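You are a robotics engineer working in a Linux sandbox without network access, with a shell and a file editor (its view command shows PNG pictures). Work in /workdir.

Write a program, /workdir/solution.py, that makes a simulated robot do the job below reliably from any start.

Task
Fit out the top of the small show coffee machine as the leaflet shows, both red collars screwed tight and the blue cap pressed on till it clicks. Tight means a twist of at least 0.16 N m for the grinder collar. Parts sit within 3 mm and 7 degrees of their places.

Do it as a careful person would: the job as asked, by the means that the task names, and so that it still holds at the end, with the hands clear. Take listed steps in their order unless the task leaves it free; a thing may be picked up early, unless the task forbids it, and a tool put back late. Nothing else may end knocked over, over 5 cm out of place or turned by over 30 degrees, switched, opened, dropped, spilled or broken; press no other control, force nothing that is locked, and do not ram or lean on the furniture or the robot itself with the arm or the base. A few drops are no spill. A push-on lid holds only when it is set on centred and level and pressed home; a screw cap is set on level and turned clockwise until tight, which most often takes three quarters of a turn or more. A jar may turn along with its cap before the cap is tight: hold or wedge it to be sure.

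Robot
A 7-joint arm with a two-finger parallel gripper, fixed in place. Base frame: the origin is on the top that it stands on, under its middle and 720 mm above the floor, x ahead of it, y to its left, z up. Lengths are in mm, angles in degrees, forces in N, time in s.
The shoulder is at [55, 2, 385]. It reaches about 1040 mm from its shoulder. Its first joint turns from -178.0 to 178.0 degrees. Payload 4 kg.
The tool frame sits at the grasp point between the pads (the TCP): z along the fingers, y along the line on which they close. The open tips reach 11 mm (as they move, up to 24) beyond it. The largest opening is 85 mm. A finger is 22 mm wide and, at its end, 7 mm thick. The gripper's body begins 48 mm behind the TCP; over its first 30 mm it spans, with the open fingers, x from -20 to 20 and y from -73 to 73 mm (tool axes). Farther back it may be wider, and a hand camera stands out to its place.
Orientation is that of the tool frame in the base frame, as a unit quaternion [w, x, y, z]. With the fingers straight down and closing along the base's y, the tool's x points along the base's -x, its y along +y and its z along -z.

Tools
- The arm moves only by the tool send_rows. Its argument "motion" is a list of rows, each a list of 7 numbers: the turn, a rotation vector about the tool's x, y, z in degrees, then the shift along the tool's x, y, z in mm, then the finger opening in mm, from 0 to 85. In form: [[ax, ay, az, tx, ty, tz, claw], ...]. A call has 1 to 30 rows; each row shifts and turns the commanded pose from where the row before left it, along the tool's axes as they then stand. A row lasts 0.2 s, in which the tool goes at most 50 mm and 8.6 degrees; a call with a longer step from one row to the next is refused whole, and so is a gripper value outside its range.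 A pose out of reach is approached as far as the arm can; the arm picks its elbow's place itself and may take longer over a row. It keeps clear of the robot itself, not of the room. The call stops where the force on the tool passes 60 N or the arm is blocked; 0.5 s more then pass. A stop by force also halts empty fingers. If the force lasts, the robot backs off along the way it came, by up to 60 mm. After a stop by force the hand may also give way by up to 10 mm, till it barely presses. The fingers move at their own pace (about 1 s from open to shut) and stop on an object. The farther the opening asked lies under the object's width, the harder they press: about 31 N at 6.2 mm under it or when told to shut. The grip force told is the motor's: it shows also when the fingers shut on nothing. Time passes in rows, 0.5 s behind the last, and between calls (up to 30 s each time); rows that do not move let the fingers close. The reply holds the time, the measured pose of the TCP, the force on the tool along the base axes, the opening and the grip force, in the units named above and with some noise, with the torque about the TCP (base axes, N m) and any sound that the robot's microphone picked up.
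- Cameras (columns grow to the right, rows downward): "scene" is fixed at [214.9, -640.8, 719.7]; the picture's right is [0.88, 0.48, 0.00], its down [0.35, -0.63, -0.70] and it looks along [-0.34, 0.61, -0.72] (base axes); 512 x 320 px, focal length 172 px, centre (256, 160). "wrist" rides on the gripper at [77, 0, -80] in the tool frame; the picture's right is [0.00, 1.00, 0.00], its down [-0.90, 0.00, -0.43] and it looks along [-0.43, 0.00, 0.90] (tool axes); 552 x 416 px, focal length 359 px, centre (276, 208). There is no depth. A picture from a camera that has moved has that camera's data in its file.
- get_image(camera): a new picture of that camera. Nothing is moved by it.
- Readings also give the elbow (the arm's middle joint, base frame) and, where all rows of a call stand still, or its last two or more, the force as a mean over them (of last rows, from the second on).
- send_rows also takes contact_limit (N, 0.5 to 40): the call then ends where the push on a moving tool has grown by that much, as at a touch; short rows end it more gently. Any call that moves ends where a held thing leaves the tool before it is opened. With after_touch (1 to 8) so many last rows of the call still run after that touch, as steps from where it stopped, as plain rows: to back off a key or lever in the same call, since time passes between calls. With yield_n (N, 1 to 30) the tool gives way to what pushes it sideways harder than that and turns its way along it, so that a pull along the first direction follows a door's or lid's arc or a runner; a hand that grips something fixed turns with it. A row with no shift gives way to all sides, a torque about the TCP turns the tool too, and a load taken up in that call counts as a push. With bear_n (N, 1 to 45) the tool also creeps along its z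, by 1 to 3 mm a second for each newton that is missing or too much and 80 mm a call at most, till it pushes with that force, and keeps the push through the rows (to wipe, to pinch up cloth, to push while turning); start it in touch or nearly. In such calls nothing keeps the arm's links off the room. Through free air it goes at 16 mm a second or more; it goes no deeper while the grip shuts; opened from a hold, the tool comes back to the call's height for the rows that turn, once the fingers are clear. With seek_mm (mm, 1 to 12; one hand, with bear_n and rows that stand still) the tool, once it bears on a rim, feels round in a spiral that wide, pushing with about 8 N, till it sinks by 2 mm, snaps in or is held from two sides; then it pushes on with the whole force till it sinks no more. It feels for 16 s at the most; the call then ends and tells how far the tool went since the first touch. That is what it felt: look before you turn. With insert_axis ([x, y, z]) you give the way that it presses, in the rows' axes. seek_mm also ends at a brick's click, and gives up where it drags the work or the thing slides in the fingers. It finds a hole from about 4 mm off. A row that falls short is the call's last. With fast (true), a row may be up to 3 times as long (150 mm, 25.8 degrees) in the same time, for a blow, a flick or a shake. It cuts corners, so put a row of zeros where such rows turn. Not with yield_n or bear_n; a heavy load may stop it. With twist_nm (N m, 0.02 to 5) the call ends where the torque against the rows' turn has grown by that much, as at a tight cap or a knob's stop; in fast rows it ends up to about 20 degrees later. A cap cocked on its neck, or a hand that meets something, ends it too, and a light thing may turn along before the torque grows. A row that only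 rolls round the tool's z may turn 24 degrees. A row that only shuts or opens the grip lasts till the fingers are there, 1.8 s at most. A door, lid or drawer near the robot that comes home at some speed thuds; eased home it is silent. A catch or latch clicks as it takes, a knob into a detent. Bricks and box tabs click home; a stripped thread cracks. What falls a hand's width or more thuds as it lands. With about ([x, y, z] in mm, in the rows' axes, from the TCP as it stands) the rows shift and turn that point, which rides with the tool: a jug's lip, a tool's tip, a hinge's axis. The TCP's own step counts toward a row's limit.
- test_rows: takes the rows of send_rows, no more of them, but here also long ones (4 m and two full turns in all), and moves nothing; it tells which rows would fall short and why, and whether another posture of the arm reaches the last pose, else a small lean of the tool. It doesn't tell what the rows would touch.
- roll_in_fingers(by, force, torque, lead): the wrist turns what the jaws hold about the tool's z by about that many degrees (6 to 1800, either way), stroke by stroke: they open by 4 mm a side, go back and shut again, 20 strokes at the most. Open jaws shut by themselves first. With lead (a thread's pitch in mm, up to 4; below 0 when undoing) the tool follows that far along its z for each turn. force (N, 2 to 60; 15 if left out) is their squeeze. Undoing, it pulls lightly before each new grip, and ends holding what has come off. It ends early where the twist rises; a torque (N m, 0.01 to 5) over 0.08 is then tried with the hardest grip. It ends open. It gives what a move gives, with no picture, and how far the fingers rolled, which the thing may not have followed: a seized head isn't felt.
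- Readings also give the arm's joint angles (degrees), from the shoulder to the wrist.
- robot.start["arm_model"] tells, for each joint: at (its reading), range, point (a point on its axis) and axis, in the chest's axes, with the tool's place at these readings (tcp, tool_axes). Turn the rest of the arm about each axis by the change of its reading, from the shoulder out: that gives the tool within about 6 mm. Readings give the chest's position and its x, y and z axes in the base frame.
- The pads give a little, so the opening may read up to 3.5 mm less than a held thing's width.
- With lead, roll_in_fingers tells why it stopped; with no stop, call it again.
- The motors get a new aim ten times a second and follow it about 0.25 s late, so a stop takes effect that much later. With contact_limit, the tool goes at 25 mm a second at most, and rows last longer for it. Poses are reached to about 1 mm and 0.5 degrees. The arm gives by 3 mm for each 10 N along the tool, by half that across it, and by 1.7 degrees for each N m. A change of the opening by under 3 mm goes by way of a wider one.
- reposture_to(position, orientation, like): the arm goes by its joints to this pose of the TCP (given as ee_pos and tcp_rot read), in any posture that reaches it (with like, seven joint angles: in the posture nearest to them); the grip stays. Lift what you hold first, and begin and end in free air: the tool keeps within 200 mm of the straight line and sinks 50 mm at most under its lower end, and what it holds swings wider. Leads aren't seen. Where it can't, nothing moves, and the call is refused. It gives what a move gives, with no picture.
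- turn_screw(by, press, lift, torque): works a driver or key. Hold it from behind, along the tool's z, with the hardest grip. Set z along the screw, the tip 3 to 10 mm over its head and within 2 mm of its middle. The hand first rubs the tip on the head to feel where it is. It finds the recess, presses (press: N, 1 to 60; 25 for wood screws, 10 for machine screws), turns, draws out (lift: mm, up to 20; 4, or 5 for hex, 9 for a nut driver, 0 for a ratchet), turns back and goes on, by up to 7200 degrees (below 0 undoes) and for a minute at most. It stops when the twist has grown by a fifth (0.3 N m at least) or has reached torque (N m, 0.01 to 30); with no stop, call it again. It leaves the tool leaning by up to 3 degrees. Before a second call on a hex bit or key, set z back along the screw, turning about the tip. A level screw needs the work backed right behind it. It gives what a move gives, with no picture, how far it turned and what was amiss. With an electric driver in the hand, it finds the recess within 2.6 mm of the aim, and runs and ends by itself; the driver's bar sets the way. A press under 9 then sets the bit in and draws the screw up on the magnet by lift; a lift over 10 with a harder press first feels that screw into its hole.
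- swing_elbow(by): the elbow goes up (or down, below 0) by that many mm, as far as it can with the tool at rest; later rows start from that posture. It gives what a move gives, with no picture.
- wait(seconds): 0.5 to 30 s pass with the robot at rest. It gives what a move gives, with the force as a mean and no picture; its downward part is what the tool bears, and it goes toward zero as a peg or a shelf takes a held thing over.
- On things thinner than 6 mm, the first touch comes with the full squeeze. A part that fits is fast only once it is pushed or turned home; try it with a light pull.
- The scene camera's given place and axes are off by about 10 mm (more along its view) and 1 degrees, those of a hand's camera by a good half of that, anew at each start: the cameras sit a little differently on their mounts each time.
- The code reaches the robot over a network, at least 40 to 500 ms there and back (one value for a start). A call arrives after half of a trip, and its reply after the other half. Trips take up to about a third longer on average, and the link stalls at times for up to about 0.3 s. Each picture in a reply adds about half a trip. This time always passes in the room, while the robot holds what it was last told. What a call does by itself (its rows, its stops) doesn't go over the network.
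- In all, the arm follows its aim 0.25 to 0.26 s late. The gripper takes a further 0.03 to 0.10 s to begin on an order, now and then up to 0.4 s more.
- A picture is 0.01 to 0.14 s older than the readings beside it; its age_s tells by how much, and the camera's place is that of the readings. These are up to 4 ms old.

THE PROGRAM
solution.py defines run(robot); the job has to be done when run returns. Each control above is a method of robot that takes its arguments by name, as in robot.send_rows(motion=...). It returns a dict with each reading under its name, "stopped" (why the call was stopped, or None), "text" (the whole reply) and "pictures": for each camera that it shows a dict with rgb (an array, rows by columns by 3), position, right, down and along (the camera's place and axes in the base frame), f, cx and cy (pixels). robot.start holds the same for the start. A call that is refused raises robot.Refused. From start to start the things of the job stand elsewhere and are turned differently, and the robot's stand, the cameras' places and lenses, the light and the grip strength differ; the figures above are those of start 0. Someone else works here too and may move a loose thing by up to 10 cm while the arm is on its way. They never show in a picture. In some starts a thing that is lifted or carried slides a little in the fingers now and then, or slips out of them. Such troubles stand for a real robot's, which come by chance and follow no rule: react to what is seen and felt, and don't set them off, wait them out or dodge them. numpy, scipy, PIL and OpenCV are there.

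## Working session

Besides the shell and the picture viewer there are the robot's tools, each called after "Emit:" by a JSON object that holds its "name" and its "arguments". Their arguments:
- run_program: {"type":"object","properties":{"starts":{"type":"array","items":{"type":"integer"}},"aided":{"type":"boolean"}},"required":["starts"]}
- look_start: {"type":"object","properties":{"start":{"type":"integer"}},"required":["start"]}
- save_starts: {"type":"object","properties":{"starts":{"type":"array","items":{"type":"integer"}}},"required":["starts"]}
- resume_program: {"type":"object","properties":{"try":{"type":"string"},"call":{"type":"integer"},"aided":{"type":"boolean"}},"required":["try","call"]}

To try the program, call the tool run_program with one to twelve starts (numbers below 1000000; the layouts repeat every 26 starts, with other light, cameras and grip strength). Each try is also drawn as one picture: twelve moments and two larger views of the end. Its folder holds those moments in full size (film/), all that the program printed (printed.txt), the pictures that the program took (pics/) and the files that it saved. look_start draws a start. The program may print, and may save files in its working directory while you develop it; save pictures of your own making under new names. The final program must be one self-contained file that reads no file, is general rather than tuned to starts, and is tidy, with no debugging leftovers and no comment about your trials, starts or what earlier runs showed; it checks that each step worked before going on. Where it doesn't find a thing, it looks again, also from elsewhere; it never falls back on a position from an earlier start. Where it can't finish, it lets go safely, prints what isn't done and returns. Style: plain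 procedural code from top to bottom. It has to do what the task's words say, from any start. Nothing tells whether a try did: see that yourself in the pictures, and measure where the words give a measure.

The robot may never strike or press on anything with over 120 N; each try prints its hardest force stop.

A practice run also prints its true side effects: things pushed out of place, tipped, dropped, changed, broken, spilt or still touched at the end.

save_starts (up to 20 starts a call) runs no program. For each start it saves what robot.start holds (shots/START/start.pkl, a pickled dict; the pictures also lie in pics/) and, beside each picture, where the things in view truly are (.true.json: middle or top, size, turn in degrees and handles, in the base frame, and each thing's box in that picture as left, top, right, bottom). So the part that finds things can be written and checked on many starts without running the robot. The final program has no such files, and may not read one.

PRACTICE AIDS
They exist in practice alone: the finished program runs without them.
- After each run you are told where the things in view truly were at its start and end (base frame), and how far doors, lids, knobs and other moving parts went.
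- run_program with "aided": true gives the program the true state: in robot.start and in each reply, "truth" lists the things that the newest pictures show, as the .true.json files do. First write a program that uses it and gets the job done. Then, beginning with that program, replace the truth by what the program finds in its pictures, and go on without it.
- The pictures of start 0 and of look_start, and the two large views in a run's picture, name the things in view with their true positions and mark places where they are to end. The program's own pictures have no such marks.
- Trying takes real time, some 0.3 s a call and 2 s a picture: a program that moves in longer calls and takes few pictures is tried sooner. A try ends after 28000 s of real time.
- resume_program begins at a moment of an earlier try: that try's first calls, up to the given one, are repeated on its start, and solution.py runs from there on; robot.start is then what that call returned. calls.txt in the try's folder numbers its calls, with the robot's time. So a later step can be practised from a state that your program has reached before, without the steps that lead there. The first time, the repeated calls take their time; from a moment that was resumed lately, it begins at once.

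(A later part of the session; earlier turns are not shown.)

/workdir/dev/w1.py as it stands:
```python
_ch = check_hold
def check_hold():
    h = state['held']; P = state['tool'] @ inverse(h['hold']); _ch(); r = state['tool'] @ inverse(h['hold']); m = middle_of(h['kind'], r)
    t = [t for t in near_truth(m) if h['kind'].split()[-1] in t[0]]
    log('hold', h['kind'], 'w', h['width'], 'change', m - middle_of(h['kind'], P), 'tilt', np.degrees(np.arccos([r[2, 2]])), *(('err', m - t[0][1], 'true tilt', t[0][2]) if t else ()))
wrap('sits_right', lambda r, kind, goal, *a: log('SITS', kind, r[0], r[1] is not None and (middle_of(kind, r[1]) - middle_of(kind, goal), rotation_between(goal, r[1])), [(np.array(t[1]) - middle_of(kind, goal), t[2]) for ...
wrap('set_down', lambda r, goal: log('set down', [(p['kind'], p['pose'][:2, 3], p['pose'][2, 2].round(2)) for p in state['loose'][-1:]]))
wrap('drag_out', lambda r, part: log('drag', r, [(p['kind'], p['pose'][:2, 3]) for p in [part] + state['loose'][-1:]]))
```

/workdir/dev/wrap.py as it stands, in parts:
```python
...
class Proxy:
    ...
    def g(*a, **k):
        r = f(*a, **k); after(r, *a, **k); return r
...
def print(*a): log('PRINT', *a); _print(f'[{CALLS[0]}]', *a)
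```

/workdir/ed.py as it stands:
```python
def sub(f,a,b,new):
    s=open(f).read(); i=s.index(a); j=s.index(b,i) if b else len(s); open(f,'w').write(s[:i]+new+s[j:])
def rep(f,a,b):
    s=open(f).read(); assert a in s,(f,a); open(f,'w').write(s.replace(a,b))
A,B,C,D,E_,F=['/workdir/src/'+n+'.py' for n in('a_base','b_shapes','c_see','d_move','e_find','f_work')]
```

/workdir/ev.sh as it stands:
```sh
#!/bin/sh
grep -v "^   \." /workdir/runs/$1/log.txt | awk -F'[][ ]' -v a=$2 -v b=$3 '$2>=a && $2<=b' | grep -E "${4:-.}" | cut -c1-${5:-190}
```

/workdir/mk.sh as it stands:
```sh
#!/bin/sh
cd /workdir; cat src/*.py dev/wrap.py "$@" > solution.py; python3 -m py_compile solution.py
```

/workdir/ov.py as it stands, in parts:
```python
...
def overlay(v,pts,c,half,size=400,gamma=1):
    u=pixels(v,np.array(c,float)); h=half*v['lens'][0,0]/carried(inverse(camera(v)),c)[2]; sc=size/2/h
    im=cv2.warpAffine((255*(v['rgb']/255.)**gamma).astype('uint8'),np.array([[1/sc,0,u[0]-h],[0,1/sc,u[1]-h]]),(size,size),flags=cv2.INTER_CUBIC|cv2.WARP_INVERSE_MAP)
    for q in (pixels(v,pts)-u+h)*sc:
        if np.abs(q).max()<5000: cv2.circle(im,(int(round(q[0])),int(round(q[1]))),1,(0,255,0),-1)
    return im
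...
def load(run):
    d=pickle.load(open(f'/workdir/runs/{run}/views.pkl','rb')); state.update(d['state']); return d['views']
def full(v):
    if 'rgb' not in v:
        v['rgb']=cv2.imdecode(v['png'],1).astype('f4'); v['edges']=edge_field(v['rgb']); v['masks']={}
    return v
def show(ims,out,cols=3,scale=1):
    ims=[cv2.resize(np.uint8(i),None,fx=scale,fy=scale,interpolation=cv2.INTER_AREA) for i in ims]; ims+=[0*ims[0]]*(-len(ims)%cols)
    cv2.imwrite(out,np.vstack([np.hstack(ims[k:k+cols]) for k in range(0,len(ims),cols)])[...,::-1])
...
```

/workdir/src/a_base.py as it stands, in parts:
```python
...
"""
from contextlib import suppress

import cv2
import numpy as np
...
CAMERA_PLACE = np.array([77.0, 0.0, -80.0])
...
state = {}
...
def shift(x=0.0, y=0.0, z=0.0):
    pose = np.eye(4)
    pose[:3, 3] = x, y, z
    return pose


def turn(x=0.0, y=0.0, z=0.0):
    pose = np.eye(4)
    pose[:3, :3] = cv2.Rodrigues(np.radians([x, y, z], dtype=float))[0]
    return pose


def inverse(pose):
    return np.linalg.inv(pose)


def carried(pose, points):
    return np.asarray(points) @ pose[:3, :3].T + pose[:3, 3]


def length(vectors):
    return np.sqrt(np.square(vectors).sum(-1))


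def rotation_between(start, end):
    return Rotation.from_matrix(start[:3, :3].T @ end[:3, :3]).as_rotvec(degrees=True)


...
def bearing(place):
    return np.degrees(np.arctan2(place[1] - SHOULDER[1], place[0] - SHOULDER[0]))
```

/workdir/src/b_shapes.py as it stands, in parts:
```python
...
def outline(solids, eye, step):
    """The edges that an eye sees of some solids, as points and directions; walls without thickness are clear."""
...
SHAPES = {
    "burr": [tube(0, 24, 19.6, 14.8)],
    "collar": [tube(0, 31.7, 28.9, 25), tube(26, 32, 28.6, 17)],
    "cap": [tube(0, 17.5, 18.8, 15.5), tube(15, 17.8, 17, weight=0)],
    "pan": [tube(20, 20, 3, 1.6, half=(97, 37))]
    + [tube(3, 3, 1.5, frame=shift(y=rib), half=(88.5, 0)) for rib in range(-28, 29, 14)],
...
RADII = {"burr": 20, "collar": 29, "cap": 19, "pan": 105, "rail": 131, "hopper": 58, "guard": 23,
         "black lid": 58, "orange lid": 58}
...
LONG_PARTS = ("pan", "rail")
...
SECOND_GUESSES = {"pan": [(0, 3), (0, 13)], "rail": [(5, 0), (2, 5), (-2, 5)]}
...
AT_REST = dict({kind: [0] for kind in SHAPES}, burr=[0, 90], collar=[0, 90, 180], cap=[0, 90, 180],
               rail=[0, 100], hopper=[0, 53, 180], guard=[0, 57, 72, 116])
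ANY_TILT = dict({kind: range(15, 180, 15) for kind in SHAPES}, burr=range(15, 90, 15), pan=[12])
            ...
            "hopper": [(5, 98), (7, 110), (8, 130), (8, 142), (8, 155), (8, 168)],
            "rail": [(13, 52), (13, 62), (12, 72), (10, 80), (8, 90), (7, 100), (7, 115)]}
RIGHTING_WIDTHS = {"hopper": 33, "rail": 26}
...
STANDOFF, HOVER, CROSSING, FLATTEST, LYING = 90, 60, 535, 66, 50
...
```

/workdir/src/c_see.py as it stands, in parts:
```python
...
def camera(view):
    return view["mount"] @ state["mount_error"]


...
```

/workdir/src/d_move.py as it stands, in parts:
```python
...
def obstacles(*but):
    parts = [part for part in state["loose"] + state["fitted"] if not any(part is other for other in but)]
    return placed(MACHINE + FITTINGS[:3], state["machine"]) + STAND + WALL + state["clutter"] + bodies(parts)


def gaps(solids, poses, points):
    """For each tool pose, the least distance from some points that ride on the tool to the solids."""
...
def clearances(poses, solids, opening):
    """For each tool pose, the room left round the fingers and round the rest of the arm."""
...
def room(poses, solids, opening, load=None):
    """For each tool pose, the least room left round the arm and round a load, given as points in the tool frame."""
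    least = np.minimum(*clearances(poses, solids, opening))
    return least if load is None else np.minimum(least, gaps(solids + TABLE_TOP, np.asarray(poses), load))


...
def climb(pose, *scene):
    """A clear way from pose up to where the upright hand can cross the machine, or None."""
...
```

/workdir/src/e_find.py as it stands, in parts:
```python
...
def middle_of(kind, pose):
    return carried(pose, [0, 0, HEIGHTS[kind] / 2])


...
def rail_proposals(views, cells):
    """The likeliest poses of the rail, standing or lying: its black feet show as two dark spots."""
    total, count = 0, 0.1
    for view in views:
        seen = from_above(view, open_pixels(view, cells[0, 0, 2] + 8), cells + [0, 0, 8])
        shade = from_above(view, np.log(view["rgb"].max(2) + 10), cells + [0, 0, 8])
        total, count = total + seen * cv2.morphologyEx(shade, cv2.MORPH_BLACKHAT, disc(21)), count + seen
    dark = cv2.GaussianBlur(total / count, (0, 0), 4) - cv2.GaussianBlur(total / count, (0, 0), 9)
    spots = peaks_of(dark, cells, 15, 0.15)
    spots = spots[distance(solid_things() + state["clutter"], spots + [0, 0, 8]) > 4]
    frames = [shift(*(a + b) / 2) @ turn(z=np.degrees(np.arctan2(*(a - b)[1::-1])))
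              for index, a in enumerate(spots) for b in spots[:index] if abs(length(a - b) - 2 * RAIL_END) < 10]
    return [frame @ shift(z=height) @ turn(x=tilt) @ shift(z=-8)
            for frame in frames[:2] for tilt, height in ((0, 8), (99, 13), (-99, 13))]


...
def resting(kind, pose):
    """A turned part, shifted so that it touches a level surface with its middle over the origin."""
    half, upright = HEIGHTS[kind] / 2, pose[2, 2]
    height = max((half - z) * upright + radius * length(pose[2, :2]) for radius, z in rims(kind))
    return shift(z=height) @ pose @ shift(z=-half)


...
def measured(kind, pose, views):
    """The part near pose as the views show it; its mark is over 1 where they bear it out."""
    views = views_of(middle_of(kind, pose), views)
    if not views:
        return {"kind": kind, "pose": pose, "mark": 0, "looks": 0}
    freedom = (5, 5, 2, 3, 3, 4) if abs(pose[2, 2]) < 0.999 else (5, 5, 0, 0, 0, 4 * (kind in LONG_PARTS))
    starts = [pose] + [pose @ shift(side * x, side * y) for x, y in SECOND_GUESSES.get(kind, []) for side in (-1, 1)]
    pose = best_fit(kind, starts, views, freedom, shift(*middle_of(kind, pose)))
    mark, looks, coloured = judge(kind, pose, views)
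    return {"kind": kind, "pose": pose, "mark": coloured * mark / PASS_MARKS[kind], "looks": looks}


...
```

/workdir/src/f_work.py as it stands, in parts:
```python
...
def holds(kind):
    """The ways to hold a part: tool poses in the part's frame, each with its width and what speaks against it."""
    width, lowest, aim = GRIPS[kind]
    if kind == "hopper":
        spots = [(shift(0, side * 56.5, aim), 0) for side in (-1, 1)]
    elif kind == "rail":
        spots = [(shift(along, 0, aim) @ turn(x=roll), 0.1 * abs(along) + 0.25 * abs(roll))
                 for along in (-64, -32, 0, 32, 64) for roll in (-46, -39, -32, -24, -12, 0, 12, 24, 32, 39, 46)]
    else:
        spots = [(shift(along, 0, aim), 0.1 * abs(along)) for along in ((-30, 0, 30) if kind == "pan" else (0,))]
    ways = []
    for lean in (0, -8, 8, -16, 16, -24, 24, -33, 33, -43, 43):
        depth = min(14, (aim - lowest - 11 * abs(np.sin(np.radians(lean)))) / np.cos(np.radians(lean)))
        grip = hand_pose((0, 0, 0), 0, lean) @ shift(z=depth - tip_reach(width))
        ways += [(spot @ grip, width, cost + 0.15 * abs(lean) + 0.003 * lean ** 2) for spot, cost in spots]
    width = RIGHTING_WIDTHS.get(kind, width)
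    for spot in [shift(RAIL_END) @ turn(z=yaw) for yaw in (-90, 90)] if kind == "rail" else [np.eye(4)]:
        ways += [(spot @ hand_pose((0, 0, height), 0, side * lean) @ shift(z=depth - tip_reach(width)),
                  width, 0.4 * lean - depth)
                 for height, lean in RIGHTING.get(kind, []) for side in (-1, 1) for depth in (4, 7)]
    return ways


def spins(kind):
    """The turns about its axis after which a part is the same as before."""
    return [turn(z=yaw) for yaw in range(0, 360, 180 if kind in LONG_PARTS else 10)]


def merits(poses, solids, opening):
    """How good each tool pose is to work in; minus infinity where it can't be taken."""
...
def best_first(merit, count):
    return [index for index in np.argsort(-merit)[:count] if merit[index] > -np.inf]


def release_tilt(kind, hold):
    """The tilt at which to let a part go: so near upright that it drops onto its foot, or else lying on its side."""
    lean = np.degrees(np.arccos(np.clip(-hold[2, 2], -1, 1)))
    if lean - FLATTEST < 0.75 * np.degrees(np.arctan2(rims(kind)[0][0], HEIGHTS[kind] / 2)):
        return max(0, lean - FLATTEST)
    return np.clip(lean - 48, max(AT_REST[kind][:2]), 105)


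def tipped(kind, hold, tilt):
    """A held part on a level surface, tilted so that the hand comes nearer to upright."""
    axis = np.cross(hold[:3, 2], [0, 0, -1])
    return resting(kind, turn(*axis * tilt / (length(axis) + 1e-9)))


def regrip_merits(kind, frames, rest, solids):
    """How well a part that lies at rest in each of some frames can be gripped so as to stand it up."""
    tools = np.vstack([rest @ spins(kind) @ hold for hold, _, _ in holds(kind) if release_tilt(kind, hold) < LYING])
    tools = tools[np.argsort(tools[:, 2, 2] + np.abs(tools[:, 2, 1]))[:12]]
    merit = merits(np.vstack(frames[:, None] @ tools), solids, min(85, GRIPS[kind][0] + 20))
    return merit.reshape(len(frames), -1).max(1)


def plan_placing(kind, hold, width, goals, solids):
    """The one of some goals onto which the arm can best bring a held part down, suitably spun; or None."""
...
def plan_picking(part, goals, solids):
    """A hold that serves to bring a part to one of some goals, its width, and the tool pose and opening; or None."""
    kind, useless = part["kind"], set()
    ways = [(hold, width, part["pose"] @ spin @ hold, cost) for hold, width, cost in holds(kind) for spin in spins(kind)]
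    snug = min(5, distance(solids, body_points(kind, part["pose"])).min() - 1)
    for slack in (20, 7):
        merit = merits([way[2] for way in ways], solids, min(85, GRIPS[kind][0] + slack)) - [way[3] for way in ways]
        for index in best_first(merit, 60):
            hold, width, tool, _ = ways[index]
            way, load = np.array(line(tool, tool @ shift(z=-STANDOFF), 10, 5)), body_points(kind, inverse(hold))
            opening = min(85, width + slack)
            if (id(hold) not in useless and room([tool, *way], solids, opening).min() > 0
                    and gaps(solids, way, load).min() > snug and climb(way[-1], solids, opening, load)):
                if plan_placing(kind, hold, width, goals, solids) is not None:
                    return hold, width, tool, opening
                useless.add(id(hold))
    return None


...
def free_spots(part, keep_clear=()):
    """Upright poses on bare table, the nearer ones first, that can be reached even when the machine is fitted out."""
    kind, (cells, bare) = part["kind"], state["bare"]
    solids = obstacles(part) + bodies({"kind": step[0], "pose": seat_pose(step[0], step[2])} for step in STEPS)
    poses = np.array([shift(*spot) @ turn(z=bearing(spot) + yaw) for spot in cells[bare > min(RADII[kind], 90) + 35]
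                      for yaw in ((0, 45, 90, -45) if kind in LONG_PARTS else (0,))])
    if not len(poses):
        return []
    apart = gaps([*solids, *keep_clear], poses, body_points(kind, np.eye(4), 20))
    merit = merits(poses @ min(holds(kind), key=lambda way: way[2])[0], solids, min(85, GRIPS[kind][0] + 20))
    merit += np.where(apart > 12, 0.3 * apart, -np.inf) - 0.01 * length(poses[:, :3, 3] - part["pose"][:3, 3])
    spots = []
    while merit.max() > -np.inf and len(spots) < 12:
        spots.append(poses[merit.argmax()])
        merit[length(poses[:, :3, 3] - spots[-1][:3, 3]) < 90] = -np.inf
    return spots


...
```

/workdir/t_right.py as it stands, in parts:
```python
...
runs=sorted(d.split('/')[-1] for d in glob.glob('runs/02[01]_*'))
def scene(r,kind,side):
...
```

```bash
cd /workdir && ./ev.sh 032_start136 0 260 "." 230 | head -90
```

```text
[17 909s] EXAMINE [518.4 293.5   0. ] [('rail', array([517.6, 293.4,   7.1]), 106, 1.25)] [('cup rail', [519.0, 294.0, 10.0], 101, -71.0)]
[19 914s] place True 1.49 rail [518.5 291.4   7.9] [('cup rail', [519.0, 294.0, 10.0], 101, -71.0)]
[19 914s] plan rail None
[21 917s] place True 1.43 rail [518.7 291.6   8.1] [('cup rail', [519.0, 294.0, 10.0], 101, -71.0)]
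[21 917s] plan rail ([-0.28, -0.03, -0.96], 'lean', 90, 46, array([40., 28.]))
[24 923s] place True 1.29 rail [517.9 293.    9.4] [('cup rail', [519.0, 294.0, 10.0], 101, -71.0)]
[26 926s] place True 1.35 rail [516.2 293.2   8.1] [('cup rail', [519.0, 294.0, 10.0], 101, -71.0)]
[29 931s] place True 1.47 rail [517.6 293.5   7.8] [('cup rail', [519.0, 294.0, 10.0], 101, -71.0)]
[37 950s] hold rail w 25.4 change [-0.1 -0.7 -0.1] tilt [100.] err [-1.1  2.5 -1.7] true tilt 97
[50 978s] EXAMINE [207.1 515.5   0. ] [('rail', array([222.1, 486.6,   8.1]), 103, 2.01)] [('cup rail', [222.0, 487.0, 10.0], 101, -153.0)]
[50 978s] set down [('rail', array([209.5, 511.8]), np.float64(-0.23))]
[53 984s] place True 1.44 rail [222.  486.2   9.9] [('cup rail', [222.0, 487.0, 10.0], 101, -153.0)]
[53 984s] plan rail None
[55 989s] place True 1.4 rail [215.7 484.3   4.8] [('cup rail', [222.0, 487.0, 10.0], 101, -153.0)]
[55 989s] plan rail ([0.14, 0.0, -0.99], 'lean', 100, 46, array([40. , 33.6]))
[58 994s] place True 1.26 rail [215.5 484.5   4.2] [('cup rail', [222.0, 487.0, 10.0], 101, -153.0)]
[60 998s] place True 1.2 rail [218.2 485.4  10. ] [('cup rail', [222.0, 487.0, 10.0], 101, -153.0)]
[63 1002s] place True 1.35 rail [221.4 487.5   2.7] [('cup rail', [222.0, 487.0, 10.0], 101, -153.0)]
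[65 1007s] PRINT cup rail: the fingers missed the rail
[69 1013s] place True 1.24 rail [216.2 486.2   3.4] [('cup rail', [217.0, 486.0, 10.0], 101, -153.0)]
[69 1013s] plan rail None
[71 1016s] place True 1.37 rail [210.8 483.5   5.1] [('cup rail', [217.0, 486.0, 10.0], 101, -153.0)]
[71 1016s] plan rail ([0.08, 0.14, -0.99], 'lean', 90, 46, array([40., 35.]))
[74 1021s] place True 1.27 rail [210.9 483.6   5.9] [('cup rail', [217.0, 486.0, 10.0], 101, -153.0)]
[76 1024s] place False 1.27 rail [210.9 483.6   5.9] [('cup rail', [217.0, 486.0, 10.0], 101, -153.0)]
[76 1024s] PRINT cup rail: the rail is no longer where it was
[94 1056s] EXAMINE [217.6 486.1   0. ] [('rail', array([217.9, 485.2,  10.8]), 97, 1.56)] [('cup rail', [217.0, 486.0, 10.0], 101, -153.0), ('finger guard', [243.0, 433.0, 28.0], 0, 40.0)]
[96 1061s] place True 1.53 rail [214.7 484.8   3.2] [('cup rail', [217.0, 486.0, 10.0], 101, -153.0)]
[96 1061s] plan rail None
[98 1065s] place True 1.52 rail [213.6 485.5  -0.3] [('cup rail', [217.0, 486.0, 10.0], 101, -153.0)]
[98 1065s] plan rail ([0.01, 0.05, -1.0], 'lean', 100, 46, array([40. , 32.7]))
[101 1070s] place True 1.72 rail [217.8 485.7   6.3] [('cup rail', [217.0, 486.0, 10.0], 101, -153.0)]
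[103 1073s] place True 1.79 rail [217.8 485.5   6.4] [('cup rail', [217.0, 486.0, 10.0], 101, -153.0)]
[106 1078s] place True 1.93 rail [217.7 485.6   6.6] [('cup rail', [217.0, 486.0, 10.0], 101, -153.0)]
[111 1088s] hold rail w 25.9 change [-1.1 -0.1  0. ] tilt [100.] err [ 0.8 -0.6  2.5] true tilt 101
[125 1113s] EXAMINE [172.4 537.3   0. ] [('rail', array([199.5, 529.3,   7.9]), 103, 1.73)] [('cup rail', [199.0, 529.0, 10.0], 101, -105.0), ('decaf lid', [136.0, 557.0, 15.0], 0, 164.0)]
[125 1113s] set down [('rail', array([172.3, 536.4]), np.float64(-0.23))]
[128 1119s] place True 1.34 rail [198.6 529.1   7.4] [('cup rail', [199.0, 529.0, 10.0], 101, -105.0)]
[128 1119s] plan rail None
[130 1122s] place True 1.42 rail [198.5 528.8   7.3] [('cup rail', [199.0, 529.0, 10.0], 101, -105.0)]
[130 1122s] plan rail ([-0.26, 0.09, -0.96], 'lean', 90, 46, array([25.1, 24.5]))
[134 1130s] place True 1.45 rail [198.6 529.5   6.8] [('cup rail', [199.0, 529.0, 10.0], 101, -105.0)]
[136 1134s] place True 1.66 rail [199.1 529.3   4.7] [('cup rail', [199.0, 529.0, 10.0], 101, -105.0)]
[139 1139s] place True 1.67 rail [199.2 529.3   4.9] [('cup rail', [199.0, 529.0, 10.0], 101, -105.0)]
[143 1146s] hold rail w 26.1 change [-1.8 -0.2  0.3] tilt [99.9] err [-1.  -0.  -6.7] true tilt 95
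[155 1173s] EXAMINE [172.4 537.3   0. ] [('rail', array([198.7, 532. ,   9.7]), 104, 1.57)] [('cup rail', [200.0, 533.0, 10.0], 101, -104.0), ('decaf lid', [136.0, 557.0, 15.0], 0, 164.0)]
[155 1173s] set down [('rail', array([171.3, 538.5]), np.float64(-0.24))]
[158 1180s] place True 1.38 rail [198.4 531.8   8.1] [('cup rail', [200.0, 533.0, 10.0], 101, -104.0)]
[158 1180s] plan rail None
[160 1183s] place True 1.37 rail [198.9 533.1   8. ] [('cup rail', [200.0, 533.0, 10.0], 101, -104.0)]
[160 1183s] plan rail ([-0.27, 0.05, -0.96], 'lean', 90, 46, array([28.1, 20.8]))
[164 1191s] place True 1.57 rail [198.9 532.5   5.1] [('cup rail', [200.0, 533.0, 10.0], 101, -104.0)]
[166 1195s] place True 1.59 rail [198.9 532.5   4.8] [('cup rail', [200.0, 533.0, 10.0], 101, -104.0)]
[169 1200s] place True 1.61 rail [198.8 532.5   5.1] [('cup rail', [200.0, 533.0, 10.0], 101, -104.0)]
[173 1206s] hold rail w 25.2 change [ 0.6 -0.4 -0.1] tilt [100.3] err [-0.2 -0.1 -5. ] true tilt 96
[185 1234s] EXAMINE [172.4 537.3   0. ] [('rail', array([200.8, 529.7,  10. ]), 103, 1.54)] [('cup rail', [202.0, 530.0, 10.0], 101, -105.0), ('decaf lid', [136.0, 557.0, 15.0], 0, 164.0)]
[185 1234s] set down [('rail', array([173.5, 536.6]), np.float64(-0.24))]
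[188 1240s] place True 1.27 rail [200.9 530.6   7.8] [('cup rail', [202.0, 530.0, 10.0], 101, -105.0)]
[188 1240s] plan rail None
[190 1242s] place True 1.32 rail [201.  530.3   7.7] [('cup rail', [202.0, 530.0, 10.0], 101, -105.0)]
[190 1242s] plan rail ([-0.27, 0.07, -0.96], 'lean', 90, 46, array([28.3, 22.4]))
[194 1250s] place True 1.56 rail [201.1 529.9   4.9] [('cup rail', [202.0, 530.0, 10.0], 101, -105.0)]
[196 1254s] place True 1.68 rail [201.3 530.    5.3] [('cup rail', [202.0, 530.0, 10.0], 101, -105.0)]
[199 1258s] place True 1.62 rail [201.3 530.    5. ] [('cup rail', [202.0, 530.0, 10.0], 101, -105.0)]
[203 1265s] hold rail w 25.7 change [-1.  -0.   0.2] tilt [100.2] err [-0.4  0.2 -4. ] true tilt 96
[215 1292s] EXAMINE [172.4 537.3   0. ] [('rail', array([201.1, 530.1,   8.3]), 103, 1.64)] [('cup rail', [201.0, 530.0, 10.0], 101, -105.0), ('decaf lid', [136.0, 557.0, 15.0], 0, 164.0)]
[215 1292s] set down [('rail', array([173.8, 537.2]), np.float64(-0.23))]
[218 1298s] place True 1.46 rail [200.3 530.3   7.2] [('cup rail', [201.0, 530.0, 10.0], 101, -105.0)]
[218 1298s] plan rail None
[220 1301s] place True 1.35 rail [200.  529.6   7.7] [('cup rail', [201.0, 530.0, 10.0], 101, -105.0)]
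[220 1301s] plan rail ([-0.26, 0.09, -0.96], 'lean', 90, 46, array([26.9, 23.8]))
[224 1310s] place True 1.45 rail [199.9 528.3   4.2] [('cup rail', [201.0, 530.0, 10.0], 101, -105.0)]
[226 1313s] place True 1.52 rail [200.4 530.3   4.9] [('cup rail', [201.0, 530.0, 10.0], 101, -105.0)]
[229 1318s] place True 1.62 rail [200.5 530.1   5. ] [('cup rail', [201.0, 530.0, 10.0], 101, -105.0)]
[233 1324s] hold rail w 25.9 change [-0.1 -0.4 -0. ] tilt [100.] err [ 0.  -0.1 -5.6] true tilt 96
[245 1352s] EXAMINE [172.4 537.3   0. ] [('rail', array([200.1, 530.9,   8.3]), 103, 1.73)] [('cup rail', [200.0, 531.0, 10.0], 101, -105.0), ('decaf lid', [136.0, 557.0, 15.0], 0, 164.0)]
[245 1352s] set down [('rail', array([172.9, 538.3]), np.float64(-0.24))]
[245 1352s] PRINT cup rail: no grip was found on the rail
[249 1360s] place True 1.39 rail [199.9 531.2   7.2] [('cup rail', [200.0, 531.0, 10.0], 101, -105.0)]
[249 1360s] plan rail None
[251 1363s] place True 1.3 rail [198.5 527.5  -2.5] [('cup rail', [200.0, 531.0, 10.0], 101, -105.0)]
[251 1363s] plan rail None
[251 1363s] drag False [('rail', array([171.4, 534.7])), ('rail', array([171.4, 534.7]))]
[251 1363s] plan rail None
[251 1363s] PRINT cup rail: there is no room to grip the rail
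[254 1368s] place True 1.31 rail [198.7 527.9  -2.1] [('cup rail', [200.0, 531.0, 10.0], 101, -105.0)]
[254 1368s] plan rail None
[256 1370s] place True 1.36 rail [198.6 528.   -3. ] [('cup rail', [200.0, 531.0, 10.0], 101, -105.0)]
[256 1370s] plan rail None
[256 1370s] drag False [('rail', array([171.3, 535.3])), ('rail', array([171.3, 535.3]))]
```

```bash
cd /workdir && export OMP_NUM_THREADS=1 OPENBLAS_NUM_THREADS=1 && cat > e1.py <<'E'
from ed import *
rep(E_,'((0, 8), (99, 13), (-99, 13))','((0, 8), (101, 13.7), (-101, 13.7))')
rep(B,'rail=[0, 100]','rail=[0, 101]')
rep(E_,'''    freedom = (5, 5, 2, 3, 3, 4) if abs(pose[2, 2]) < 0.999 else''','''    tilted = abs(pose[2, 2]) < 0.999 and kind != "rail"
    freedom = (5, 5, 2, 3, 3, 4) if tilted else''')
rep(F,'''for side in (-1, 1) for depth in (4, 7)]
    return ways
''','''for side in (-1, 1) for depth in (4, 7)]
    return [(hold, width, cost + 40 * (release_tilt(kind, hold) > LYING)) for hold, width, cost in ways]
''')
rep(F,'''        for index in best_first(merit, 60):
            hold, width, tool, _ = ways[index]
''','''        ranked = (ways[index] for index in best_first(merit, len(ways)) if id(ways[index][0]) not in useless)
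        for hold, width, tool, _ in islice(ranked, 80):
''')
rep(F,'''            if (id(hold) not in useless and room([tool, *way], solids, opening).min() > 0
                    and gaps(solids, way, load).min() > snug and climb(way[-1], solids, opening, load)):''',
'''            if (room([tool, *way], solids, opening).min() > 0 and gaps(solids, way, load).min() > snug
                    and climb(way[-1], solids, opening, load)):''')
rep(A,'from contextlib import suppress\n','from contextlib import suppress\nfrom itertools import islice\n')
E
python3 e1.py && ./mk.sh dev/w1.py dev/r.py
```

```text
(no output)
```

Emit:
{"name": "resume_program", "arguments": {"try": "031_start136", "call": 356, "aided": true}}

```text
start 136: the program ran to its end; ended at 941 s after 36 calls; force stops 0; side effects: none; picture: runs/033_start136/film.png
truly, at the start (base frame, mm): cup warming pan middle [470.0, -263.0, 10.0], turned 92.0 degrees; cup rail middle [479.0, 281.0, 29.0], turned -70.0 degrees; ring burr middle [517.0, 105.0, 12.0], turned -81.0 degrees; empty bean hopper middle [298.0, -284.0, 43.0], turned 112.0 degrees; finger guard middle [388.0, -525.0, 28.0], turned 129.0 degrees; house lid middle [264.0, -458.0, 15.0], turned 14.0 degrees; tablet chute cap middle [384.0, -429.0, 10.0], turned 169.0 degrees; grinder collar middle [357.0, -154.0, 16.0], turned 8.0 degrees; grinder collar middle [344.0, 615.0, 16.0], turned 136.0 degrees
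truly, at the end (base frame, mm): cup warming pan middle [410.0, 50.0, 300.0], turned -90.0 degrees; cup rail middle [519.0, 294.0, 10.0], turned -71.0 degrees; ring burr middle [237.0, -22.0, 302.0], turned -60.0 degrees; empty bean hopper middle [298.0, -284.0, 43.0], turned 112.0 degrees; finger guard middle [388.0, -525.0, 28.0], turned 129.0 degrees; house lid middle [264.0, -458.0, 15.0], turned 14.0 degrees; finger guard middle [243.0, 433.0, 28.0], turned 40.0 degrees; tablet chute cap middle [317.0, 50.0, 300.0], turned 139.0 degrees; grinder collar middle [237.0, -22.0, 312.0], turned 78.0 degrees; grinder collar middle [237.0, 122.0, 312.0], turned 106.0 degrees
[21] cup rail: there is no room to grip the rail
[26] cup rail: there is no room to grip the rail
[31] cup rail: there is no room to grip the rail
[36] cup rail: there is no room to grip the rail
[36] cup rail False
```

```bash
cd /workdir && ./ev.sh 033_start136 0 260 "." 200 | head -50
```

```text
[17 910s] EXAMINE [518.3 293.6   0. ] [('rail', array([517.1, 293.9,   4.8]), 101, 1.04)] [('cup rail', [519.0, 294.0, 10.0], 101, -71.0)]
[19 916s] place True 1.31 rail [517.3 295.9  -0.1] [('cup rail', [519.0, 294.0, 10.0], 101, -71.0)]
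[19 916s] plan rail None
[21 918s] place True 1.32 rail [517.1 295.8  -0.1] [('cup rail', [519.0, 294.0, 10.0], 101, -71.0)]
[21 918s] plan rail None
[21 918s] drag False [('rail', array([490.2, 286.4])), ('rail', array([490.2, 286.4]))]
[21 918s] plan rail None
[21 918s] PRINT cup rail: there is no room to grip the rail
[24 923s] place True 1.41 rail [517.3 295.9  -0.1] [('cup rail', [519.0, 294.0, 10.0], 101, -71.0)]
[24 923s] plan rail None
[26 925s] place True 1.33 rail [517.3 295.5  -0.1] [('cup rail', [519.0, 294.0, 10.0], 101, -71.0)]
[26 925s] plan rail None
[26 925s] drag False [('rail', array([490.4, 286.1])), ('rail', array([490.4, 286.1]))]
[26 925s] plan rail None
[26 925s] PRINT cup rail: there is no room to grip the rail
[29 930s] place True 1.37 rail [517.3 295.7  -0.1] [('cup rail', [519.0, 294.0, 10.0], 101, -71.0)]
[29 930s] plan rail None
[31 932s] place True 1.38 rail [517.1 295.7  -0.1] [('cup rail', [519.0, 294.0, 10.0], 101, -71.0)]
[31 932s] plan rail None
[31 932s] drag False [('rail', array([490.3, 286.3])), ('rail', array([490.3, 286.3]))]
[31 932s] plan rail None
[31 932s] PRINT cup rail: there is no room to grip the rail
[34 937s] place True 1.36 rail [517.5 295.    4.8] [('cup rail', [519.0, 294.0, 10.0], 101, -71.0)]
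[34 937s] plan rail None
[36 940s] place True 1.36 rail [517.1 295.3  -0.1] [('cup rail', [519.0, 294.0, 10.0], 101, -71.0)]
[36 940s] plan rail None
[36 940s] drag False [('rail', array([490.3, 285.9])), ('rail', array([490.3, 285.9]))]
[36 940s] plan rail None
[36 940s] PRINT cup rail: there is no room to grip the rail
[36 940s] PRINT cup rail False
[36 940s] cpu 16.621126985
```

```bash
cd /workdir && export OMP_NUM_THREADS=1 OPENBLAS_NUM_THREADS=1 && cat > e1.py <<'E'
from ed import *
rep(E_,'''    starts = [pose] + [pose @ shift(side * x, side * y) for x, y in SECOND_GUESSES.get(kind, []) for side in (-1, 1)]
''','''    level = np.c_[pose[:3, 0], np.cross([0, 0, 1], pose[:3, 0])]
    starts = [pose] + [shift(*side * level @ guess) @ pose for guess in SECOND_GUESSES.get(kind, []) for side in (-1, 1)]
''')
E
python3 e1.py && ./mk.sh dev/w1.py dev/r.py
```

```text
(no output)
```

Emit:
{"name": "resume_program", "arguments": {"try": "031_start136", "call": 356, "aided": true}}

```text
start 136: the program ran to its end; ended at 2123 s after 611 calls; force stops 0; side effects: none; picture: runs/034_start136/film.png
truly, at the start (base frame, mm): cup warming pan middle [470.0, -263.0, 10.0], turned 92.0 degrees; cup rail middle [479.0, 281.0, 29.0], turned -70.0 degrees; ring burr middle [517.0, 105.0, 12.0], turned -81.0 degrees; empty bean hopper middle [298.0, -284.0, 43.0], turned 112.0 degrees; finger guard middle [388.0, -525.0, 28.0], turned 129.0 degrees; house lid middle [264.0, -458.0, 15.0], turned 14.0 degrees; tablet chute cap middle [384.0, -429.0, 10.0], turned 169.0 degrees; grinder collar middle [357.0, -154.0, 16.0], turned 8.0 degrees; grinder collar middle [344.0, 615.0, 16.0], turned 136.0 degrees
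truly, at the end (base frame, mm): cup warming pan middle [410.0, 50.0, 300.0], turned -90.0 degrees; cup rail middle [219.0, 493.0, 10.0], turned 26.0 degrees; ring burr middle [237.0, -22.0, 302.0], turned -60.0 degrees; empty bean hopper middle [298.0, -284.0, 43.0], turned 112.0 degrees; finger guard middle [388.0, -525.0, 28.0], turned 129.0 degrees; house lid middle [264.0, -458.0, 15.0], turned 14.0 degrees; empty bean hopper middle [116.0, 321.0, 43.0], turned -78.0 degrees; finger guard middle [243.0, 433.0, 28.0], turned 40.0 degrees; decaf lid middle [136.0, 557.0, 15.0], turned 164.0 degrees; tablet chute cap middle [317.0, 50.0, 300.0], turned 139.0 degrees; grinder collar middle [237.0, -22.0, 312.0], turned 78.0 degrees; grinder collar middle [237.0, 122.0, 312.0], turned 106.0 degrees; coffee bag middle [-38.0, 609.0, 108.0], turned 73.0 degrees; coffee bag middle [-68.0, 450.0, 108.0], turned 82.0 degrees
[166] cup rail: no grip was found on the rail
[316] cup rail: no grip was found on the rail
[463] cup rail: no grip was found on the rail
[611] cup rail: no grip was found on the rail
[611] cup rail False
```

```bash
cd /workdir && ./ev.sh 034_start136 0 260 "." 200 | head -50
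```

```text
[17 909s] EXAMINE [518.3 293.    0. ] [('rail', array([519.5, 294. ,   9.7]), 101, 1.01)] [('cup rail', [519.0, 294.0, 10.0], 101, -71.0)]
[19 915s] place True 1.05 rail [517.3 292.6   9.7] [('cup rail', [519.0, 294.0, 10.0], 101, -71.0)]
[19 915s] plan rail None
[21 919s] place True 1.18 rail [517.6 292.8   9.7] [('cup rail', [519.0, 294.0, 10.0], 101, -71.0)]
[21 919s] plan rail ([-0.18, -0.06, -0.98], 'lean', 90, 46, array([30.5, 31.5]))
[24 927s] place True 1.29 rail [521.5 294.4   9.7] [('cup rail', [519.0, 294.0, 10.0], 101, -71.0)]
[26 931s] place True 1.43 rail [521.3 294.4   9.7] [('cup rail', [519.0, 294.0, 10.0], 101, -71.0)]
[29 935s] place True 1.43 rail [521.3 294.4   9.7] [('cup rail', [519.0, 294.0, 10.0], 101, -71.0)]
[35 948s] hold rail w 25.9 change [ 0.1 -0.1  0. ] tilt [101.2] err [-1.3  3.7 10.7] true tilt 106
[49 979s] EXAMINE [232.9 464.6   0. ] [('rail', array([221.5, 487.6,   9.7]), 101, 1.43)] [('cup rail', [221.0, 488.0, 10.0], 101, 28.0), ('finger guard', [243.0, 433.0, 28.0], 0, 40.0)]
[49 979s] set down [('rail', array([234.8, 462.4]), np.float64(-0.19))]
[51 983s] place True 1.62 rail [221.6 487.7   9.7] [('cup rail', [221.0, 488.0, 10.0], 101, 28.0)]
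[51 983s] plan rail None
[53 987s] place True 1.54 rail [221.5 487.8   9.7] [('cup rail', [221.0, 488.0, 10.0], 101, 28.0)]
[53 987s] plan rail ([0.09, -0.17, -0.98], 'lean', 90, 46, array([40. , 28.7]))
[56 995s] place True 1.67 rail [221.3 487.6   9.7] [('cup rail', [221.0, 488.0, 10.0], 101, 28.0)]
[58 999s] place True 1.76 rail [221.3 487.5   9.7] [('cup rail', [221.0, 488.0, 10.0], 101, 28.0)]
[61 1003s] place True 1.75 rail [221.3 487.5   9.7] [('cup rail', [221.0, 488.0, 10.0], 101, 28.0)]
[65 1009s] hold rail w 25.3 change [ 0.9 -1.9  0.4] tilt [101.2] err [ 1.2 -2.2 -0.7] true tilt 101
[79 1040s] EXAMINE [232.9 464.6   0. ] [('rail', array([220.3, 492.2,   9.7]), 101, 1.34)] [('cup rail', [219.0, 494.0, 10.0], 101, 26.0), ('finger guard', [243.0, 433.0, 28.0], 0, 40.0)]
[79 1040s] set down [('rail', array([233. , 466.8]), np.float64(-0.19))]
[81 1045s] place True 1.3 rail [220.3 492.5   9.7] [('cup rail', [219.0, 494.0, 10.0], 101, 26.0)]
[81 1045s] plan rail None
[83 1050s] place True 1.35 rail [220.3 492.7   9.7] [('cup rail', [219.0, 494.0, 10.0], 101, 26.0)]
[83 1050s] plan rail ([0.09, -0.17, -0.98], 'lean', 90, 46, array([40. , 28.3]))
[86 1058s] place True 1.61 rail [219.7 493.5   9.7] [('cup rail', [219.0, 494.0, 10.0], 101, 26.0)]
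[88 1061s] place True 1.67 rail [219.7 493.5   9.7] [('cup rail', [219.0, 494.0, 10.0], 101, 26.0)]
[91 1066s] place True 1.66 rail [219.7 493.6   9.7] [('cup rail', [219.0, 494.0, 10.0], 101, 26.0)]
[95 1072s] hold rail w 25.7 change [ 1.2 -3.1  0.6] tilt [100.6] err [ 1.4 -3.7  0.8] true tilt 100
[108 1101s] EXAMINE [232.9 464.6   0. ] [('rail', array([219.6, 493.4,   9.7]), 101, 1.39)] [('cup rail', [219.0, 494.0, 10.0], 101, 25.0), ('finger guard', [243.0, 433.0, 28.0], 0, 40.0)]
[108 1101s] set down [('rail', array([231.6, 467.6]), np.float64(-0.19))]
[110 1106s] place True 1.44 rail [219.6 493.8   9.7] [('cup rail', [219.0, 494.0, 10.0], 101, 25.0)]
[110 1106s] plan rail None
[112 1110s] place True 1.42 rail [219.4 493.9   9.7] [('cup rail', [219.0, 494.0, 10.0], 101, 25.0)]
[112 1110s] plan rail ([0.08, -0.17, -0.98], 'lean', 90, 46, array([40. , 28.4]))
[115 1116s] place True 1.61 rail [219.1 493.8   9.7] [('cup rail', [219.0, 494.0, 10.0], 101, 25.0)]
[117 1119s] place True 1.69 rail [219.1 493.7   9.7] [('cup rail', [219.0, 494.0, 10.0], 101, 25.0)]
[120 1124s] place True 1.69 rail [219.1 493.7   9.7] [('cup rail', [219.0, 494.0, 10.0], 101, 25.0)]
[124 1130s] hold rail w 26.3 change [ 0.2 -1.2  0.2] tilt [100.7] err [ 1.1 -0.2  1.6] true tilt 100
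[137 1159s] EXAMINE [232.9 464.6   0. ] [('rail', array([220.1, 492.8,   9.7]), 101, 1.45)] [('cup rail', [219.0, 493.0, 10.0], 101, 26.0), ('finger guard', [243.0, 433.0, 28.0], 0, 40.0)]
[137 1159s] set down [('rail', array([232.5, 467.2]), np.float64(-0.19))]
[139 1164s] place True 1.51 rail [219.9 493.1   9.7] [('cup rail', [219.0, 493.0, 10.0], 101, 26.0)]
[139 1164s] plan rail None
[141 1168s] place True 1.46 rail [220.  493.3   9.7] [('cup rail', [219.0, 493.0, 10.0], 101, 26.0)]
[141 1168s] plan rail ([0.08, -0.17, -0.98], 'lean', 90, 46, array([40. , 28.3]))
[144 1176s] place True 1.62 rail [219.8 493.3   9.7] [('cup rail', [219.0, 493.0, 10.0], 101, 26.0)]
[146 1180s] place True 1.71 rail [219.7 493.1   9.7] [('cup rail', [219.0, 493.0, 10.0], 101, 26.0)]
[149 1184s] place True 1.69 rail [219.7 493.    9.7] [('cup rail', [219.0, 493.0, 10.0], 101, 26.0)]
[153 1190s] hold rail w 26.3 change [ 1.  -2.6  0.5] tilt [100.9] err [ 1.  -2.2 -0.6] true tilt 101
[166 1220s] EXAMINE [232.9 464.6   0. ] [('rail', array([219.9, 493.6,   9.7]), 101, 1.43)] [('cup rail', [219.0, 494.0, 10.0], 101, 25.0), ('finger guard', [243.0, 433.0, 28.0], 0, 40.0)]
```

```bash
cd /workdir && export OMP_NUM_THREADS=1 OPENBLAS_NUM_THREADS=1 && cat > t_x.py <<'E'
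from ov import *
V=load('034_start136')
part=[p for p in state['loose'] if p['kind']=='rail'][0]; solids=obstacles(part); goals=free_spots(part)
print([(g[:2,3].round().tolist(),round(rotation_between(np.eye(4),g)[2])) for g in goals])
for h,w,c in holds('rail'):
    if w==26 and c<40:
        m=merits([part['pose']@s@h for s in spins('rail')],solids,46)
        pl=plan_placing('rail',h,w,goals,solids); t=release_tilt('rail',h)
        print(int(np.degrees(np.arccos(-h[2,2]))),round(c),m,None if pl is None else pl[:2,3], np.round([clearances(g@spins('rail')@tipped('rail',h,t)@h,solids,40)[1].max() for g in goals]))
E
python3 t_x.py
```

```text
[([220.0, 490.0], 27), ([200.0, 610.0], 122), ([260.0, 370.0], 62), ([120.0, 510.0], 173), ([320.0, 490.0], 107), ([320.0, -510.0], -108), ([320.0, -390.0], -11), ([420.0, -470.0], -53), ([400.0, -330.0], -89), ([420.0, -570.0], 32)]
52 17 [-inf -inf] None [ -8.  -8.  -8. -24.  -8. -77. -51.  -8.  -8. -99.]
52 14 [-inf -inf] None [-99. -99. -99. -99. -99. -99. -99. -99. -99. -99.]
52 17 [-inf -inf] None [-99. -86.  -5. -99.  -6. -99. -99.  -2. -99. -99.]
52 14 [-inf -inf] None [-99. -99. -99. -99. -99. -99. -99. -99. -99. -99.]
62 21 [-inf -inf] None [-31. -31. -31. -52. -31. -99. -79. -31. -31. -99.]
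62 18 [-inf -inf] None [-99. -99. -99. -99. -99. -99. -99. -99. -99. -99.]
62 21 [-inf -inf] None [-99. -99. -12. -99. -24. -99. -22. -39. -99. -99.]
62 18 [-inf -inf] None [-99. -99. -99. -99. -99. -99. -99. -99. -99. -99.]
72 25 [ -inf 13.96] None [-40. -40. -40. -64. -40. -99. -90. -40. -55. -99.]
72 22 [ -inf 14.02] None [-99. -99. -99. -99. -99. -99. -99. -99. -99. -99.]
72 25 [12.48  -inf] None [-99. -99. -22. -99. -36. -99. -99. -57. -99. -99.]
72 22 [12.6 -inf] None [-99. -99. -99. -99. -99. -99. -99. -99. -99. -99.]
80 28 [ -inf 21.96] None [-40. -40. -40. -67. -40. -99. -93. -40. -58. -99.]
80 25 [ -inf 21.96] None [-99. -99. -99. -99. -99. -99. -99. -99. -99. -99.]
80 28 [17.18  -inf] None [-99. -99. -24. -99. -39. -99. -99. -59. -99. -99.]
80 25 [17.26  -inf] None [-99. -99. -99. -99. -99. -99. -99. -99. -99. -99.]
52 17 [-inf -inf] None [-60. -86.  -8. -59.  -8.  -9.  -8. -10.  -8.  -8.]
52 14 [-inf -inf] None [-99. -99. -99. -99. -99. -99. -99. -99. -99. -99.]
52 17 [-inf -inf] [220. 490.] [ 22. -99.  14. -99. -99. -77. -99.  -3. -99. -99.]
52 14 [-inf -inf] None [-99. -99. -99. -99. -99. -99. -99. -99. -99. -99.]
62 21 [-inf -inf] None [-82. -99. -31. -73. -31. -35. -38. -39. -31. -31.]
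62 18 [-inf -inf] None [-99. -99. -99. -99. -99. -99. -99. -99. -99. -99.]
62 21 [-inf -inf] [220. 490.] [  7. -99.  -9. -99. -99. -99. -99.  -5. -99. -99.]
62 18 [-inf -inf] None [-99. -99. -99. -99. -99. -99. -99. -99. -99. -99.]
72 25 [-inf -inf] None [-93. -99. -40. -78. -40. -53. -50. -57. -40. -40.]
72 22 [-inf -inf] None [-99. -99. -99. -99. -99. -99. -99. -99. -99. -99.]
72 25 [ -inf 16.12] None [-99. -99. -20. -99. -99. -99. -99.  -6. -99. -99.]
72 22 [ -inf 16.17] None [-99. -99. -99. -99. -99. -99. -99. -99. -99. -99.]
80 28 [14.21  -inf] None [-95. -99. -40. -79. -40. -55. -52. -59. -40. -40.]
80 25 [14.3 -inf] None [-99. -99. -99. -99. -99. -99. -99. -99. -99. -99.]
80 28 [ -inf 24.09] None [-99. -99. -20. -99. -99. -99. -99.  -6. -99. -99.]
80 25 [ -inf 24.09] None [-99. -99. -99. -99. -99. -99. -99. -99. -99. -99.]
```

```bash
cd /workdir && export OMP_NUM_THREADS=1 OPENBLAS_NUM_THREADS=1 && cat > e1.py <<'E'
from ed import *
rep(F,'''    poses = np.array([shift(*spot) @ turn(z=bearing(spot) + yaw) for spot in cells[bare > min(RADII[kind], 90) + 35]
                      for yaw in ((0, 45, 90, -45) if kind in LONG_PARTS else (0,))])
''','''    yaws = range(0, 180, 30 if kind in LONG_PARTS else 180)
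    poses = np.array([shift(*spot) @ turn(z=bearing(spot) + yaw)
                      for spot in cells[bare > min(RADII[kind], 90) + 35] for yaw in yaws])
''')
rep(F,'len(spots) < 12:','len(spots) < 12 * len(yaws):')
rep(F,'''        merit[length(poses[:, :3, 3] - spots[-1][:3, 3]) < 90] = -np.inf''','''        merit[(length(poses[:, :3, 3] - spots[-1][:3, 3]) < 90) & (poses[:, :3, 0] @ spots[-1][:3, 0] > 0.94)] = -np.inf''')
rep('t_right.py','''        o+='+' if plan_picking(q,free_spots(q),obstacles(q)) else 'd\'''','''        g=free_spots(q); pl=plan_picking(q,g,obstacles(q)); c='+'
        if pl and release_tilt(kind,pl[0])>LYING:
            P=plan_placing(kind,pl[0],pl[1],g,obstacles(q)); q['pose']=P@inverse(tipped(kind,pl[0],release_tilt(kind,pl[0])))@tipped(kind,pl[0],max(AT_REST[kind][:2]))
            p2=plan_picking(q,free_spots(q),obstacles(q)); c='2' if p2 and release_tilt(kind,p2[0])<LYING else 'L'
        o+=c if pl else 'd\'''')
E
python3 e1.py && time python3 t_right.py "[('rail',101),('guard',57),('guard',72),('guard',116),('hopper',53)]"
```

```text
rail 101 +L+ +2L L2+ +2+ +2+ +L+ 2++ ++c --c 2L+ +++ +L+ 20 /36 94
guard 57 +++ +++ +++ +++ +++ +++ +++ +++ +++ +++ +++ +++ 36 /36 13
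guard 72 +++ +++ ++2 +++ +++ +++ +++ +++ +++ +++ +++ +++ 35 /36 13
guard 116 d2d 222 +2d +2+ 222 222 222 222 222 2+2 22d ++d 6 /36 22
hopper 53 22+ +++ 22+ +++ 2L+ +++ +++ +++ +++ 2++ L++ 2++ 27 /36 14
real	2m39.738s
user	4m54.651s
sys	0m4.411s
```

```bash
cd /workdir && export OMP_NUM_THREADS=1 OPENBLAS_NUM_THREADS=1 && cat > t_x.py <<'E'
from t_right import *
def two(a):
    kind,i=a
    part=scene(runs[i%len(runs)],kind,(-1)**i); state['loose'].append(part); g=free_spots(part); solids=obstacles(part)
    return ' '.join(f"{int(round(np.degrees(np.arccos(-h[2,2]))))}{'u' if h[2,0]>0 else 'd'}{'+' if plan_placing(kind,h,w,g,solids) is not None else '-'}" for h,w,c in holds(kind) if w==26 and 70<np.degrees(np.arccos(-h[2,2]))<85)
from multiprocessing import Pool
for o in Pool(2).map(two,[('rail',i) for i in range(8)]): print(o)
E
python3 t_x.py
```

```text
72d- 72d- 72u+ 72u- 80d- 80d- 80u- 80u- 72d- 72d- 72u- 72u- 80d- 80d- 80u- 80u-
72d- 72d- 72u+ 72u- 80d- 80d- 80u- 80u- 72d- 72d- 72u+ 72u- 80d- 80d- 80u- 80u-
72d- 72d- 72u- 72u- 80d- 80d- 80u- 80u- 72d- 72d- 72u- 72u- 80d- 80d- 80u- 80u-
72d- 72d- 72u+ 72u- 80d- 80d- 80u- 80u- 72d- 72d- 72u- 72u- 80d- 80d- 80u- 80u-
72d- 72d- 72u+ 72u- 80d- 80d- 80u- 80u- 72d- 72d- 72u+ 72u- 80d- 80d- 80u- 80u-
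72d- 72d- 72u+ 72u- 80d- 80d- 80u- 80u- 72d- 72d- 72u+ 72u- 80d- 80d- 80u- 80u-
72d- 72d- 72u+ 72u- 80d- 80d- 80u- 80u- 72d- 72d- 72u+ 72u- 80d- 80d- 80u- 80u-
72d- 72d- 72u- 72u- 80d- 80d- 80u- 80u- 72d- 72d- 72u+ 72u- 80d- 80d- 80u- 80u-
```

```bash
cd /workdir && export OMP_NUM_THREADS=1 OPENBLAS_NUM_THREADS=1 && cat > e1.py <<'E'
from ed import *
rep(F,'''    tools = np.vstack([rest @ spins(kind) @ hold for hold, _, _ in holds(kind) if release_tilt(kind, hold) < LYING])
''','''    tools = np.vstack([rest @ spins(kind) @ hold for hold, _, _ in holds(kind)
                       if release_tilt(kind, hold) < LYING and carried(hold, CAMERA_PLACE)[2] > 50])
''')
rep(B,'(12, 72), (10, 80), (8, 90)','(13, 72), (12, 80), (8, 90)')
E
python3 e1.py && time python3 t_right.py "[('rail',101),('guard',116),('hopper',53),('hopper',180),('collar',180),('cap',180)]"; ./mk.sh dev/w1.py dev/r.py
```

```text
rail 101 +L+ +2+ L2+ +++ +++ +2+ 2++ ++c --c 2L+ +++ +2+ 23 /36 55
guard 116 d2d 222 +2d +2+ 222 222 222 222 222 2+2 22d ++d 6 /36 23
hopper 53 22+ +++ 22+ +++ 2L+ +++ +++ +++ +++ 2++ L++ 2++ 27 /36 15
hopper 180 222 222 222 222 LLL 222 222 222 L2L 222 LLL 222 0 /36 22
collar 180 222 ddd 222 222 222 222 222 222 222 222 222 222 0 /36 23
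cap 180 222 222 222 222 ddd 222 222 222 222 222 222 222 0 /36 25
real	2m45.840s
user	5m13.729s
sys	0m5.611s
```

Emit:
{"name": "resume_program", "arguments": {"try": "031_start136", "call": 356, "aided": true}}

```text
start 136: the program ran to its end; ended at 1072 s after 95 calls; force stops 0; side effects: none; picture: runs/035_start136/film.png
truly, at the start (base frame, mm): cup warming pan middle [470.0, -263.0, 10.0], turned 92.0 degrees; cup rail middle [479.0, 281.0, 29.0], turned -70.0 degrees; ring burr middle [517.0, 105.0, 12.0], turned -81.0 degrees; empty bean hopper middle [298.0, -284.0, 43.0], turned 112.0 degrees; finger guard middle [388.0, -525.0, 28.0], turned 129.0 degrees; house lid middle [264.0, -458.0, 15.0], turned 14.0 degrees; tablet chute cap middle [384.0, -429.0, 10.0], turned 169.0 degrees; grinder collar middle [357.0, -154.0, 16.0], turned 8.0 degrees; grinder collar middle [344.0, 615.0, 16.0], turned 136.0 degrees
truly, at the end (base frame, mm): cup warming pan middle [410.0, 50.0, 300.0], turned -90.0 degrees; cup rail middle [361.0, 50.0, 319.0], turned 90.0 degrees; ring burr middle [237.0, -22.0, 302.0], turned -60.0 degrees; empty bean hopper middle [298.0, -284.0, 43.0], turned 112.0 degrees; finger guard middle [388.0, -525.0, 28.0], turned 129.0 degrees; house lid middle [264.0, -458.0, 15.0], turned 14.0 degrees; ring burr middle [237.0, 121.0, 302.0], turned 15.0 degrees; tablet chute cap middle [317.0, 50.0, 300.0], turned 139.0 degrees; grinder collar middle [237.0, -22.0, 312.0], turned 78.0 degrees; grinder collar middle [237.0, 122.0, 312.0], turned 106.0 degrees
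[95] cup rail True
```

```bash
cd /workdir && ./ev.sh 035_start136 0 260 "EXAM|plan|hold|PRINT|SITS" 200 | head -30
```

```text
[17 910s] EXAMINE [499.6 286.5   0. ] [('rail', array([519.3, 293.9,   9.7]), 101, 0.99)] [('cup rail', [519.0, 294.0, 10.0], 101, -71.0)]
[19 916s] plan rail None
[21 920s] plan rail ([-0.46, -0.16, -0.87], 'lean', 72, 46, array([34.9, 19.5]))
[41 959s] hold rail w 25.9 change [ 0.2 -0.  -0.2] tilt [5.8] err [ 0.8 -2.3  2.6] true tilt 8
[56 994s] EXAMINE [161.1 647.2   0. ] [('rail', array([160.4, 648.1,  29. ]), 0, 2.13)] [('cup rail', [160.0, 648.0, 29.0], 0, 20.0)]
[59 1001s] plan rail ([0.0, -0.0, -1.0], 'lean', 0, 32, array([31. , 28.9]))
[75 1032s] hold rail w 11.8 change [ 0.3 -0.  -0. ] tilt [0.3] err [0.2 0.3 0.3] true tilt 0
[95 1071s] SITS rail True (array([-0. , -0.3,  0.8]), array([ 0.8, -0.4, -0.1])) [(array([-0.3,  0.4, -0. ]), 0)]
[95 1071s] PRINT cup rail True
```

```bash
cd /workdir && export OMP_NUM_THREADS=1 OPENBLAS_NUM_THREADS=1 && cat > t_x.py <<'E'
from ov import *
V=load('035_start136'); ims=[]
for v in V:
    if v['call'] in range(14,32):
        full(v); best=None
        for s in (1,-1):
            P=shift(519,294)@resting('rail',turn(z=-71)@turn(x=101*s)); m=measured('rail',P,[v])
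            if best is None or m['mark']>best['mark']: best=m
        P=best['pose']; pts=outline(SHAPES['rail'],carried(inverse(P),camera(v)[:3,3]),6)[0]
        print(v['call'],best['mark'],best['looks'],middle_of('rail',P))
        if len(ims)<8:
          for e in(-100,100): ims.append(overlay(v,carried(P,pts),carried(P,[e,0,29]),50,330,.7))
show(ims,'pics/a.png',4)
E
python3 t_x.py
```

```text
17 0.8922642711238263 1.0 [519.53 293.93  10.66]
19 1.263094680260841 1.0 [517.8  292.99  10.66]
21 1.27309658488852 1.0 [517.84 293.    10.66]
25 2.1744121276585635 0.28069895197596967 [516.23 293.44  10.66]
27 1.8349803003328693 0.23744419892869112 [516.45 293.15  10.66]
30 0 0 [519.   294.    10.66]
```

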